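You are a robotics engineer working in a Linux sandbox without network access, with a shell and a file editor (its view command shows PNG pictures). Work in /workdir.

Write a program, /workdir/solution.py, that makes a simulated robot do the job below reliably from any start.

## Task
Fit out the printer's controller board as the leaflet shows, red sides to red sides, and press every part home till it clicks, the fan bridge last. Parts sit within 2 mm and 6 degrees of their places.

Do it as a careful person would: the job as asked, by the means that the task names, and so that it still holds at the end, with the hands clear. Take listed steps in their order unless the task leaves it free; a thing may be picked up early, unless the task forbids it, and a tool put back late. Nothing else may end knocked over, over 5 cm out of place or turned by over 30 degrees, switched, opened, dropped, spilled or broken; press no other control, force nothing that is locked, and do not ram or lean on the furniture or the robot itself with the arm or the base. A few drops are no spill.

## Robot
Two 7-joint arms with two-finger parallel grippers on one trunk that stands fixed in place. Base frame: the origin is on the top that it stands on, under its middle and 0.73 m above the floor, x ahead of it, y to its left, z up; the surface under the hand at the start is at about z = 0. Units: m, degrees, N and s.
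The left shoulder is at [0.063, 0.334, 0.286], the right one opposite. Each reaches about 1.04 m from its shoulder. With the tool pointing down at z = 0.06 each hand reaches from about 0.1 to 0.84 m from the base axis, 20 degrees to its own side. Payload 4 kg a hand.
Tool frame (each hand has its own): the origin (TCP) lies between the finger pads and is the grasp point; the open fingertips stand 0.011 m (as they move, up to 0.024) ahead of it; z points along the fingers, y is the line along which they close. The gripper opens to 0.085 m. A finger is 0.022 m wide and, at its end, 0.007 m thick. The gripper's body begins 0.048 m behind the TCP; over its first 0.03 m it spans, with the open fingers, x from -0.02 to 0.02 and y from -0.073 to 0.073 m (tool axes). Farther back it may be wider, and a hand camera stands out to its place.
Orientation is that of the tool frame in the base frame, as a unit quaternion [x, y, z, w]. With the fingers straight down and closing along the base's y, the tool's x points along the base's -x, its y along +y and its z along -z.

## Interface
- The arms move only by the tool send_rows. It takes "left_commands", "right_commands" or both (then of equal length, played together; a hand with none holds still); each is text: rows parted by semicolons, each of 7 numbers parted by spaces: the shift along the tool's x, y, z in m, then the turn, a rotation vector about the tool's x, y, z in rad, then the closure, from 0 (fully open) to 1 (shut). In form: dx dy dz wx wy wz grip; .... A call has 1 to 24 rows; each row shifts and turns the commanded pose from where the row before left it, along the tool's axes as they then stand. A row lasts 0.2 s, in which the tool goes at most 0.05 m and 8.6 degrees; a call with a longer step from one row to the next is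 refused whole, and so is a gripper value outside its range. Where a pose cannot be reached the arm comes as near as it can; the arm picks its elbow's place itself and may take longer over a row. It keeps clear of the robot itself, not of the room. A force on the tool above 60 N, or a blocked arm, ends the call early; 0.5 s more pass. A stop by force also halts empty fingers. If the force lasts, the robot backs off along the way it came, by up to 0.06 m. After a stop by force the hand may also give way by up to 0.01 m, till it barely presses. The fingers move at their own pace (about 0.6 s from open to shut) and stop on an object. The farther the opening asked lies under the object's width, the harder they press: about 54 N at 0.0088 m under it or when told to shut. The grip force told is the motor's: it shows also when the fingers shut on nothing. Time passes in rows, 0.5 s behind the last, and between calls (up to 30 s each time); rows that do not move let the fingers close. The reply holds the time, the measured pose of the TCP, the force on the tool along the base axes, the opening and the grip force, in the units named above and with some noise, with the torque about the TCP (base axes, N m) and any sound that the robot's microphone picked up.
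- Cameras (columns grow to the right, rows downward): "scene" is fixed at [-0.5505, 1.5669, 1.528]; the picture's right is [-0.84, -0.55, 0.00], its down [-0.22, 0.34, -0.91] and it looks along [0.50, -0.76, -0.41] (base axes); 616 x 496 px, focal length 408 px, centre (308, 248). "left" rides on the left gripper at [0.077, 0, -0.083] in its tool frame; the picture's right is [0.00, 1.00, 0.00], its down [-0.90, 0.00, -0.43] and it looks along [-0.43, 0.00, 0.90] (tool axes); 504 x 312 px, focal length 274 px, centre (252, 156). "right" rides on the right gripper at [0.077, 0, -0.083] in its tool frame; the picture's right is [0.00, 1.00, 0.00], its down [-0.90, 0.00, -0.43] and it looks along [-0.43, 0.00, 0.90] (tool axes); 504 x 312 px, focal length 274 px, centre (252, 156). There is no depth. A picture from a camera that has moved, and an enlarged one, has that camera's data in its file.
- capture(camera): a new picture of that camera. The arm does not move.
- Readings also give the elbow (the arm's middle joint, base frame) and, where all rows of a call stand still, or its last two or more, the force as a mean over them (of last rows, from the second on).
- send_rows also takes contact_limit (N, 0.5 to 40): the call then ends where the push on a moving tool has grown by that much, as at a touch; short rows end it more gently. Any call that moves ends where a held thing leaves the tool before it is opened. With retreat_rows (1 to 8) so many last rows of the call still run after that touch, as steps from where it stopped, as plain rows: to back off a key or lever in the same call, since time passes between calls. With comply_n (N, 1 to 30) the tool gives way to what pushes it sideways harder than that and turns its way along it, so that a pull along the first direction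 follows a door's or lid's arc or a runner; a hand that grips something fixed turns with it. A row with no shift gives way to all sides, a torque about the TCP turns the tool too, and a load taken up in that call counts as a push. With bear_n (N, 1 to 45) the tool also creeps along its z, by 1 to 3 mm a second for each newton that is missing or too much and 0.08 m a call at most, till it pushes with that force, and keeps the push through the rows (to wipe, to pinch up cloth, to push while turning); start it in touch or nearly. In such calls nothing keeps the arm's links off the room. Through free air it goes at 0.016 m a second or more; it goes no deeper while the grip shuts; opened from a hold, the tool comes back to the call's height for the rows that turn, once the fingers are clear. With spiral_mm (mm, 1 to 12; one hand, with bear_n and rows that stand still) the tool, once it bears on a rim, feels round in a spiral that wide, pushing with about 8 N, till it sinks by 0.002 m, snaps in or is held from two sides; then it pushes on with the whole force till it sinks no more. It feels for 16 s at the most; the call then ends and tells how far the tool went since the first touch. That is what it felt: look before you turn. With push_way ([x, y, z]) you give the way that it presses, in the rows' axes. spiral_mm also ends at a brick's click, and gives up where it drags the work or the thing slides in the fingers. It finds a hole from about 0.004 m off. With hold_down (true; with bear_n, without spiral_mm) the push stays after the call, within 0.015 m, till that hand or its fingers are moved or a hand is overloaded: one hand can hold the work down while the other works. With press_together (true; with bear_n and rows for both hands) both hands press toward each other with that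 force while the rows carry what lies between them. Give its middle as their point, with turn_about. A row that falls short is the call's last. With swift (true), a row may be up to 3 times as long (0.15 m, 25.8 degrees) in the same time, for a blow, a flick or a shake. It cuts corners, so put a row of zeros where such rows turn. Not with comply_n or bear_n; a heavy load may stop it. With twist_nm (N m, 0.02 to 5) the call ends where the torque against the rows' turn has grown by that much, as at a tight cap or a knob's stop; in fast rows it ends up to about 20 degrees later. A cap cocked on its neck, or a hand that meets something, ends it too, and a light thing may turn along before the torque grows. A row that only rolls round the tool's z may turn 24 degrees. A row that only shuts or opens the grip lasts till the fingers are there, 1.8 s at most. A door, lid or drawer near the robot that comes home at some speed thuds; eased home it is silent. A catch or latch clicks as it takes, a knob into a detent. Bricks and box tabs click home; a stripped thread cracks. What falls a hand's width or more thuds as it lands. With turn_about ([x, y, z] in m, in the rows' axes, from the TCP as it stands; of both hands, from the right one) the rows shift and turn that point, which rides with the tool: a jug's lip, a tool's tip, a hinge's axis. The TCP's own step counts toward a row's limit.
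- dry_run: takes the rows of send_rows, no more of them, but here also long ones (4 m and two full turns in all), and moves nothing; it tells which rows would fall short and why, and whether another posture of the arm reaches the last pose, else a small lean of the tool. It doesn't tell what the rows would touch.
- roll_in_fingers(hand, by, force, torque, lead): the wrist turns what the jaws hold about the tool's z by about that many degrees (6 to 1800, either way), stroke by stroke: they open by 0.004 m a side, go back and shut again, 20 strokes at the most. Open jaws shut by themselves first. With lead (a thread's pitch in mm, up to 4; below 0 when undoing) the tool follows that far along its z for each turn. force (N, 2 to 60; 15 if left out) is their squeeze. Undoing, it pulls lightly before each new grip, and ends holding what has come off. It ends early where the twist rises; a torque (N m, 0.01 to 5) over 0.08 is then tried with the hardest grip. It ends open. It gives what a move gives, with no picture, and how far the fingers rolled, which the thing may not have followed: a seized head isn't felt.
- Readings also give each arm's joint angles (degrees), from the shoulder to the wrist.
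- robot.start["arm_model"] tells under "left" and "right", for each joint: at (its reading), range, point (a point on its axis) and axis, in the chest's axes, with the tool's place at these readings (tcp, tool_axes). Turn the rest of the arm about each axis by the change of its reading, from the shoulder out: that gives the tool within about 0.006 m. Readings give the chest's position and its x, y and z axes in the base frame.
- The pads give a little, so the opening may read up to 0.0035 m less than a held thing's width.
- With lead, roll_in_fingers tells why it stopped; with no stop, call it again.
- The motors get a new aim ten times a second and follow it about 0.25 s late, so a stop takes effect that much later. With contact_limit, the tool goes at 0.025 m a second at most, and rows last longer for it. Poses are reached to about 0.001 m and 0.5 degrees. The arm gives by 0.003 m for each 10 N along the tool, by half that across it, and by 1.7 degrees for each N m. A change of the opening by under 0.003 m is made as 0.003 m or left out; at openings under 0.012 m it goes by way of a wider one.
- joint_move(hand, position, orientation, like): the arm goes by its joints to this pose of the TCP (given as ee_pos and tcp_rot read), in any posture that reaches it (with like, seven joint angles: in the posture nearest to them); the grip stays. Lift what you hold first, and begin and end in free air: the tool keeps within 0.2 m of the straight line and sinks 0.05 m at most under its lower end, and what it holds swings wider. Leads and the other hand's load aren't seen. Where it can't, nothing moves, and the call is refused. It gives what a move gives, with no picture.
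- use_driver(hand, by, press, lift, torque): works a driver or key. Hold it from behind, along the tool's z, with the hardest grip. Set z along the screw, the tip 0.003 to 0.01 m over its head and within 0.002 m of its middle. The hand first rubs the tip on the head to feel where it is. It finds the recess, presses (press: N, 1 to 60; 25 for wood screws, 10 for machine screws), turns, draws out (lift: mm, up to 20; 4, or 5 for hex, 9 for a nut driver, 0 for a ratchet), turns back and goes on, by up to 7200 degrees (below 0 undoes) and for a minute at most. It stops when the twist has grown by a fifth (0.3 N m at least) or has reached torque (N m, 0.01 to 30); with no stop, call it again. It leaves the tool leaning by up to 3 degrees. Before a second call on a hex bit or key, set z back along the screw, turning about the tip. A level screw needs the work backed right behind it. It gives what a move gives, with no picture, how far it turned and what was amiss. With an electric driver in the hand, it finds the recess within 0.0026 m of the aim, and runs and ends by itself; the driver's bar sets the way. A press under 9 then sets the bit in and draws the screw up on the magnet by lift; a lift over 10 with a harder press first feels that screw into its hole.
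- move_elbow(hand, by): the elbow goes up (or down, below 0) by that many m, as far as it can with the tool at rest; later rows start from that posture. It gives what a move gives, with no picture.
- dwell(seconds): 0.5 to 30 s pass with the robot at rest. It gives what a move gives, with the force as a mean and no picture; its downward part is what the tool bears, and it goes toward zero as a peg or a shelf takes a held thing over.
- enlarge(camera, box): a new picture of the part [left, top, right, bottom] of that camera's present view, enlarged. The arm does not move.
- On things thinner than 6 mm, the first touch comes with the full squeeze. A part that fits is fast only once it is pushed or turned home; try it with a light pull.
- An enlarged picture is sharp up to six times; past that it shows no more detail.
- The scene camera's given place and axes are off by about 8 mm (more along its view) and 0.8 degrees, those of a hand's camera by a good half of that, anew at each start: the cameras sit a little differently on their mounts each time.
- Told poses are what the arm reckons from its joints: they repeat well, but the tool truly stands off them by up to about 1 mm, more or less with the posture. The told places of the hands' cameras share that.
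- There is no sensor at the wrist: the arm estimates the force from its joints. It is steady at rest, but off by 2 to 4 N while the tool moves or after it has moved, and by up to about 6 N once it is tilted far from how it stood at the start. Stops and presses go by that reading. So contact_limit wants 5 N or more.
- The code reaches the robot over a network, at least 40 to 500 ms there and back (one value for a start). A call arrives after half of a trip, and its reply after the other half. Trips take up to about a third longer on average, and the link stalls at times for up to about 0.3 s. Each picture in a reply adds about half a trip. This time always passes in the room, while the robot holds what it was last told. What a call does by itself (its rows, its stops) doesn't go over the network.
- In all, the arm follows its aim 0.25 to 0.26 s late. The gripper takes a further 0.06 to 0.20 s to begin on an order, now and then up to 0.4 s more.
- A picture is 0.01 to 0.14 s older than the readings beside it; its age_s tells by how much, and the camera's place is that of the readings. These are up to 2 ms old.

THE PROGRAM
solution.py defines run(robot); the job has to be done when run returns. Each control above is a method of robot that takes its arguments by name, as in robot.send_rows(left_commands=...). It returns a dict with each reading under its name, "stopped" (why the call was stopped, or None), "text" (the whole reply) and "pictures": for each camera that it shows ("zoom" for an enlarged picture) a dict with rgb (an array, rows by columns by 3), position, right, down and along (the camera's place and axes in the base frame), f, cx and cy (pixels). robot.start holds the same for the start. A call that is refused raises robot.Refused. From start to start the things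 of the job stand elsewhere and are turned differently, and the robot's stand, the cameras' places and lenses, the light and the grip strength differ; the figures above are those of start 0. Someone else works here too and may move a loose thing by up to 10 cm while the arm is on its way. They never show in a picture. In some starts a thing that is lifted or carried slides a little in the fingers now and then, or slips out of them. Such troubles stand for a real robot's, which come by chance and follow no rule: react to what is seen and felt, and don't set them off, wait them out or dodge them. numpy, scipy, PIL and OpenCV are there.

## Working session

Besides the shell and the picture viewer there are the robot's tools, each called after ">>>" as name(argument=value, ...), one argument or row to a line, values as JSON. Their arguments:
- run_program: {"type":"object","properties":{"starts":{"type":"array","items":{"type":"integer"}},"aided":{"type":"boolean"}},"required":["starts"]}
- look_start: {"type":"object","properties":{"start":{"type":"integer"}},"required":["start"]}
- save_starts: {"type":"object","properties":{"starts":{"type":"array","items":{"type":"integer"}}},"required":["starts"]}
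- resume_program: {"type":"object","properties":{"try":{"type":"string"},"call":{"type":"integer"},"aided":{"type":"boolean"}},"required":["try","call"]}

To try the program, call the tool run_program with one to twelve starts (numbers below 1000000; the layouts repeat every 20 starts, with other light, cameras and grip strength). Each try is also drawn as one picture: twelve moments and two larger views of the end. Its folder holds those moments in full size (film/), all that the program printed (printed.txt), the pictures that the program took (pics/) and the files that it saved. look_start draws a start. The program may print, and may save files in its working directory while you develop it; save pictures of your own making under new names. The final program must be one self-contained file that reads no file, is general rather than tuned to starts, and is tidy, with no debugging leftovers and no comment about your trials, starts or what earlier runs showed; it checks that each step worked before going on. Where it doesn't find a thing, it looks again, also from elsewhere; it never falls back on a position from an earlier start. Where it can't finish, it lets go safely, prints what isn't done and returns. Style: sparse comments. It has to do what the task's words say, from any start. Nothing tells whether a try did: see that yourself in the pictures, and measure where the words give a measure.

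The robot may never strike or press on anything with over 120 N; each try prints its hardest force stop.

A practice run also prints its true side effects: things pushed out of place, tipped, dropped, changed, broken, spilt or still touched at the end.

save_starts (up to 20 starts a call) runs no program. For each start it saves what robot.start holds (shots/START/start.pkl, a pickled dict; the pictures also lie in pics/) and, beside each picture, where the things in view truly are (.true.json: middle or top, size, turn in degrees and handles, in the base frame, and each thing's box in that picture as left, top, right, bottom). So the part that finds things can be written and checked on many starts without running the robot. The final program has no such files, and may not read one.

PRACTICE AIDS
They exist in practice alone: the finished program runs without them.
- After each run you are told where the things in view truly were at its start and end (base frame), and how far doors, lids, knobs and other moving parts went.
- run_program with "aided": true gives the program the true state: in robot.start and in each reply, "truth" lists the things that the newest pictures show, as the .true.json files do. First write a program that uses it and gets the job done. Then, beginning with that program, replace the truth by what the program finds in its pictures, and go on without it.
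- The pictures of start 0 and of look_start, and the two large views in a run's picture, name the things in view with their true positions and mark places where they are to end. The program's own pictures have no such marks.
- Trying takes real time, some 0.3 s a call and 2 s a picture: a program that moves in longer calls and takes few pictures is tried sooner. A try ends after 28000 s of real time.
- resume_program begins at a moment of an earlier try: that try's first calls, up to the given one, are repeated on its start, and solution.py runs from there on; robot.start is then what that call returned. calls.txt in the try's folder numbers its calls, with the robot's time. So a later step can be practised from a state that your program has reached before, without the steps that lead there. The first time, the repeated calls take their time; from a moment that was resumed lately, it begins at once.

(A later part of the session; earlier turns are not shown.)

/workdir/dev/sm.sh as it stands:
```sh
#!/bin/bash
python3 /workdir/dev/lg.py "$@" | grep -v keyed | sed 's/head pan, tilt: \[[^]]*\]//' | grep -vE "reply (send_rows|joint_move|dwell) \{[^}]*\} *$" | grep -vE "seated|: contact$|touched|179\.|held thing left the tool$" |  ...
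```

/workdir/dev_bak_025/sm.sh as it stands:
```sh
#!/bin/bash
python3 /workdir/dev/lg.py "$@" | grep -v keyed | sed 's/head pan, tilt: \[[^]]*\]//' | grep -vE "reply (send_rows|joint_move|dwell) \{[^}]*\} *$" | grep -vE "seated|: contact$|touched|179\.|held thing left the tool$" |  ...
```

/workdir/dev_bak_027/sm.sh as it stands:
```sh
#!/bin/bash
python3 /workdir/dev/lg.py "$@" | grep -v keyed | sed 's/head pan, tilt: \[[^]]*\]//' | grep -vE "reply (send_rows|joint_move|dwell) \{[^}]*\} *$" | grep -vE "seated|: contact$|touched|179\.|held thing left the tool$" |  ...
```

>>> run_program(
  starts=[14,16,18,24,33,39],
)

```text
start 14: the program ran to its end; ended at 3341 s after 1798 calls; force stops 0; side effects: none; picture: runs/028_start14/film.png
truly, at the start (base frame, m): blue motor driver middle [0.121, -0.154, 0.007], turned 86.0 degrees; blue motor driver middle [0.392, 0.266, 0.007], turned 128.0 degrees; blue motor driver middle [0.386, -0.069, 0.007], turned -43.0 degrees; gold motor driver middle [0.273, 0.156, 0.012], turned -34.0 degrees; red fuse middle [0.379, -0.21, 0.002], turned -39.0 degrees; blue fuse middle [0.158, -0.011, 0.002], turned -136.0 degrees; grey relay middle [0.229, -0.223, 0.013], turned -152.0 degrees; green terminal plug middle [0.377, -0.329, 0.007], turned 159.0 degrees; memory stick middle [0.366, 0.163, 0.028], turned -86.0 degrees; fan bridge middle [0.104, 0.163, 0.022], turned 123.0 degrees; controller leaflet middle [0.518, -0.019, 0.133], turned -89.0 degrees; gearbox leaflet middle [0.731, -0.005, 0.133], turned 90.0 degrees; black thumb nut middle [0.28, -0.566, 0.083], turned -90.0 degrees; new drive gear middle [0.25, -0.455, 0.01], turned -90.0 degrees; extruder leaflet middle [0.528, -0.605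, 0.133], turned -90.0 degrees; extruder cover middle [0.28, -0.605, 0.072], turned -90.0 degrees
truly, at the end (base frame, m): red fuse middle [0.246, 0.033, 0.024], turned -90.0 degrees; blue fuse middle [0.224, 0.033, 0.024], turned -90.0 degrees; grey relay middle [0.232, -0.005, 0.029], turned -90.0 degrees; green terminal plug middle [0.226, -0.043, 0.025], turned -90.0 degrees; memory stick middle [0.232, -0.081, 0.032], turned -89.0 degrees; fan bridge middle [0.286, -0.025, 0.033], turned 90.0 degrees; feed knob middle [0.28, -0.605, 0.087], turned -90.0 degrees; black thumb nut middle [0.28, -0.566, 0.083], turned -90.0 degrees; extruder cover middle [0.28, -0.605, 0.072], turned -90.0 degrees; extruder leaflet middle [0.528, -0.605, 0.133], turned -90.0 degrees; red scrap tray middle [0.3, -0.795, 0.012], turned -90.0 degrees; new drive gear middle [0.25, -0.455, 0.01], turned -90.0 degrees
All parts are fitted.

start 16: the program ran to its end; ended at 6610 s after 4072 calls; force stops 0; side effects: none; picture: runs/028_start16/film.png
truly, at the start (base frame, m): blue motor driver middle [0.334, 0.223, 0.011], turned -20.0 degrees; grey relay middle [0.342, 0.135, 0.013], turned -7.0 degrees; green terminal plug middle [0.399, 0.049, 0.012], turned -177.0 degrees; fan bridge middle [0.378, 0.26, 0.022], turned -86.0 degrees; fuse holder middle [0.328, 0.084, 0.008], turned -84.0 degrees; controller leaflet middle [0.529, 0.275, 0.133], turned -90.0 degrees; driver holder middle [0.274, 0.483, 0.008], turned -84.0 degrees; gearbox leaflet middle [0.731, 0.295, 0.133], turned 90.0 degrees; extruder cover middle [0.28, -0.305, 0.072], turned -90.0 degrees; extruder leaflet middle [0.529, -0.305, 0.133], turned -90.0 degrees
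truly, at the end (base frame, m): grey relay middle [0.232, 0.295, 0.029], turned -91.0 degrees; fan bridge middle [0.384, 0.318, 0.022], turned -86.0 degrees; red scrap tray middle [0.3, -0.495, 0.012], turned -90.0 degrees; driver holder middle [0.274, 0.483, 0.008], turned -84.0 degrees; extruder cover middle [0.28, -0.305, 0.072], turned -90.0 degrees; extruder leaflet middle [0.529, -0.305, 0.133], turned -90.0 degrees
Not fitted: blue driver, bridge. Last setback: no blue driver is to be seen.

start 18: the program ran to its end; ended at 1896 s after 1017 calls; force stops 0; side effects: none; picture: runs/028_start18/film.png
truly, at the start (base frame, m): blue motor driver middle [0.281, 0.066, 0.012], turned -106.0 degrees; blue motor driver middle [0.257, 0.289, 0.007], turned -147.0 degrees; gold motor driver middle [0.041, 0.117, 0.007], turned -106.0 degrees; red fuse middle [0.274, -0.301, 0.002], turned 20.0 degrees; grey relay middle [0.364, 0.011, 0.008], turned 60.0 degrees; green terminal plug middle [0.362, -0.053, 0.007], turned 131.0 degrees; memory stick middle [0.361, 0.191, 0.028], turned -84.0 degrees; fan bridge middle [0.144, -0.009, 0.022], turned 78.0 degrees; controller leaflet middle [0.503, 0.01, 0.133], turned -92.0 degrees; driver holder middle [0.306, 0.185, 0.008], turned -84.0 degrees; gearbox leaflet middle [0.731, -0.005, 0.133], turned 90.0 degrees; fuse holder middle [0.285, -0.215, 0.008], turned -90.0 degrees
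truly, at the end (base frame, m): blue motor driver middle [0.286, -0.011, 0.025], turned -90.0 degrees; blue motor driver middle [0.286, -0.039, 0.025], turned -90.0 degrees; blue motor driver middle [0.286, 0.017, 0.026], turned -90.0 degrees; gold motor driver middle [0.286, -0.067, 0.025], turned -90.0 degrees; red fuse middle [0.246, 0.033, 0.024], turned 90.0 degrees; blue fuse middle [0.224, 0.033, 0.024], turned -90.0 degrees; grey relay middle [0.232, -0.005, 0.029], turned -90.0 degrees; green terminal plug middle [0.226, -0.043, 0.025], turned -90.0 degrees; memory stick middle [0.232, -0.081, 0.032], turned -90.0 degrees; fan bridge middle [0.286, -0.025, 0.033], turned 90.0 degrees; feed knob middle [0.28, -0.605, 0.087], turned -90.0 degrees; black thumb nut middle [0.28, -0.566, 0.083], turned -90.0 degrees; extruder cover middle [0.28, -0.605, 0.072], turned -90.0 degrees; extruder leaflet middle [0.528, -0.605, 0.133], turned -90.0 degrees; red scrap tray middle [0.3, -0.795, 0.012], turned -90.0 degrees; new drive gear middle [0.25, -0.455, 0.01], turned -90.0 degrees
All parts are fitted.

start 24: the program ran to its end; ended at 3559 s after 1869 calls; force stops 0; side effects: none; picture: runs/028_start24/film.png
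truly, at the start (base frame, m): blue motor driver middle [0.072, 0.259, 0.007], turned -17.0 degrees; blue motor driver middle [0.024, 0.144, 0.007], turned 110.0 degrees; blue motor driver middle [0.316, 0.38, 0.007], turned 137.0 degrees; red fuse middle [0.288, -0.012, 0.009], turned 0.0 degrees; blue fuse middle [0.317, -0.017, 0.002], turned 19.0 degrees; grey relay middle [0.147, 0.044, 0.008], turned 11.0 degrees; green terminal plug middle [0.124, 0.168, 0.007], turned 7.0 degrees; memory stick middle [0.341, 0.243, 0.028], turned -99.0 degrees; fan bridge middle [0.367, 0.06, 0.022], turned -93.0 degrees; controller leaflet middle [0.518, 0.078, 0.133], turned -90.0 degrees; fuse holder middle [0.285, -0.115, 0.008], turned -90.0 degrees; driver holder middle [0.286, 0.251, 0.008], turned -99.0 degrees
truly, at the end (base frame, m): blue motor driver middle [0.286, 0.061, 0.025], turned -90.0 degrees; blue motor driver middle [0.286, 0.089, 0.025], turned -90.0 degrees; blue motor driver middle [0.286, 0.117, 0.025], turned -90.0 degrees; gold motor driver middle [0.286, 0.033, 0.025], turned -90.0 degrees; red fuse middle [0.246, 0.133, 0.024], turned 90.0 degrees; blue fuse middle [0.224, 0.133, 0.024], turned -90.0 degrees; grey relay middle [0.232, 0.095, 0.029], turned -90.0 degrees; green terminal plug middle [0.226, 0.057, 0.025], turned -90.0 degrees; memory stick middle [0.232, 0.019, 0.032], turned -90.0 degrees; fan bridge middle [0.286, 0.075, 0.033], turned -90.0 degrees; feed knob middle [0.28, -0.505, 0.087], turned -90.0 degrees; extruder cover middle [0.28, -0.505, 0.072], turned -90.0 degrees; black thumb nut middle [0.28, -0.466, 0.083], turned -90.0 degrees; red scrap tray middle [0.3, -0.695, 0.012], turned -90.0 degrees; extruder leaflet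 middle [0.528, -0.505, 0.133], turned -90.0 degrees
All parts are fitted.

start 33: the program ran to its end; ended at 3097 s after 1872 calls; force stops 0; side effects: none; picture: runs/028_start33/film.png
truly, at the start (base frame, m): blue motor driver middle [0.358, 0.133, 0.007], turned -134.0 degrees; blue motor driver middle [0.182, 0.303, 0.007], turned 57.0 degrees; blue motor driver middle [0.26, 0.106, 0.023], turned 48.0 degrees; gold motor driver middle [0.084, 0.136, 0.007], turned -142.0 degrees; red fuse middle [0.337, -0.272, 0.002], turned -118.0 degrees; grey relay middle [0.166, -0.05, 0.013], turned -114.0 degrees; green terminal plug middle [0.158, 0.061, 0.007], turned 16.0 degrees; memory stick middle [0.35, 0.258, 0.028], turned -93.0 degrees; fan bridge middle [0.367, 0.042, 0.022], turned -84.0 degrees; controller leaflet middle [0.529, 0.075, 0.133], turned -90.0 degrees; driver holder middle [0.295, 0.261, 0.008], turned -93.0 degrees; fuse holder middle [0.158, -0.085, 0.008], turned -100.0 degrees; black thumb nut middle [0.28, -0.466, 0.083], turned -90.0 degrees; extruder leaflet middle [0.529, -0.505, 0.133], turned -90.0 degrees; feed knob middle [0.28, -0.505, 0.087], turned -90.0 degrees; gearbox leaflet middle [0.731, 0.095, 0.133], turned 90.0 degrees
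truly, at the end (base frame, m): blue motor driver middle [0.286, 0.089, 0.025], turned -90.0 degrees; blue motor driver middle [0.286, 0.117, 0.025], turned -90.0 degrees; gold motor driver middle [0.286, 0.033, 0.025], turned -90.0 degrees; grey relay middle [0.232, 0.095, 0.029], turned -90.0 degrees; green terminal plug middle [0.226, 0.057, 0.025], turned 90.0 degrees; memory stick middle [0.34, 0.237, 0.009], turned -105.0 degrees; fan bridge middle [0.367, 0.042, 0.022], turned -84.0 degrees; feed knob middle [0.28, -0.505, 0.087], turned -90.0 degrees; extruder cover middle [0.28, -0.505, 0.072], turned -90.0 degrees; black thumb nut middle [0.28, -0.466, 0.083], turned -90.0 degrees; red scrap tray middle [0.3, -0.695, 0.012], turned -90.0 degrees; extruder leaflet middle [0.529, -0.505, 0.133], turned -90.0 degrees; new drive gear middle [0.25, -0.355, 0.01], turned -90.0 degrees
Not fitted: stick, bridge. Last setback: something is in the way of the right hand.

start 39: the program ran to its end; ended at 3097 s after 1143 calls; force stops 0; side effects: none; picture: runs/028_start39/film.png
truly, at the start (base frame, m): blue motor driver middle [0.414, 0.18, 0.007], turned 4.0 degrees; blue fuse middle [0.399, -0.102, 0.002], turned 119.0 degrees; grey relay middle [0.33, -0.304, 0.008], turned 13.0 degrees; fan bridge middle [0.373, 0.005, 0.022], turned -74.0 degrees; controller leaflet middle [0.529, -0.025, 0.133], turned -90.0 degrees; driver holder middle [0.268, 0.166, 0.008], turned -85.0 degrees; fuse holder middle [0.198, -0.258, 0.008], turned -83.0 degrees; gearbox leaflet middle [0.731, -0.005, 0.133], turned 90.0 degrees
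truly, at the end (base frame, m): blue motor driver middle [0.286, -0.039, 0.025], turned -90.0 degrees; red fuse middle [0.246, -0.072, 0.014], turned 17.0 degrees; memory stick middle [0.232, -0.081, 0.032], turned 90.0 degrees; fan bridge middle [0.376, 0.084, 0.022], turned -96.0 degrees; feed knob middle [0.28, -0.605, 0.087], turned -90.0 degrees; black thumb nut middle [0.28, -0.566, 0.083], turned -90.0 degrees; extruder cover middle [0.28, -0.605, 0.072], turned -90.0 degrees; extruder leaflet middle [0.528, -0.605, 0.133], turned -90.0 degrees; red scrap tray middle [0.3, -0.795, 0.012], turned -90.0 degrees
Not fitted: gold driver, red fuse, bridge. Last setback: the red fuse cannot be got at.
```

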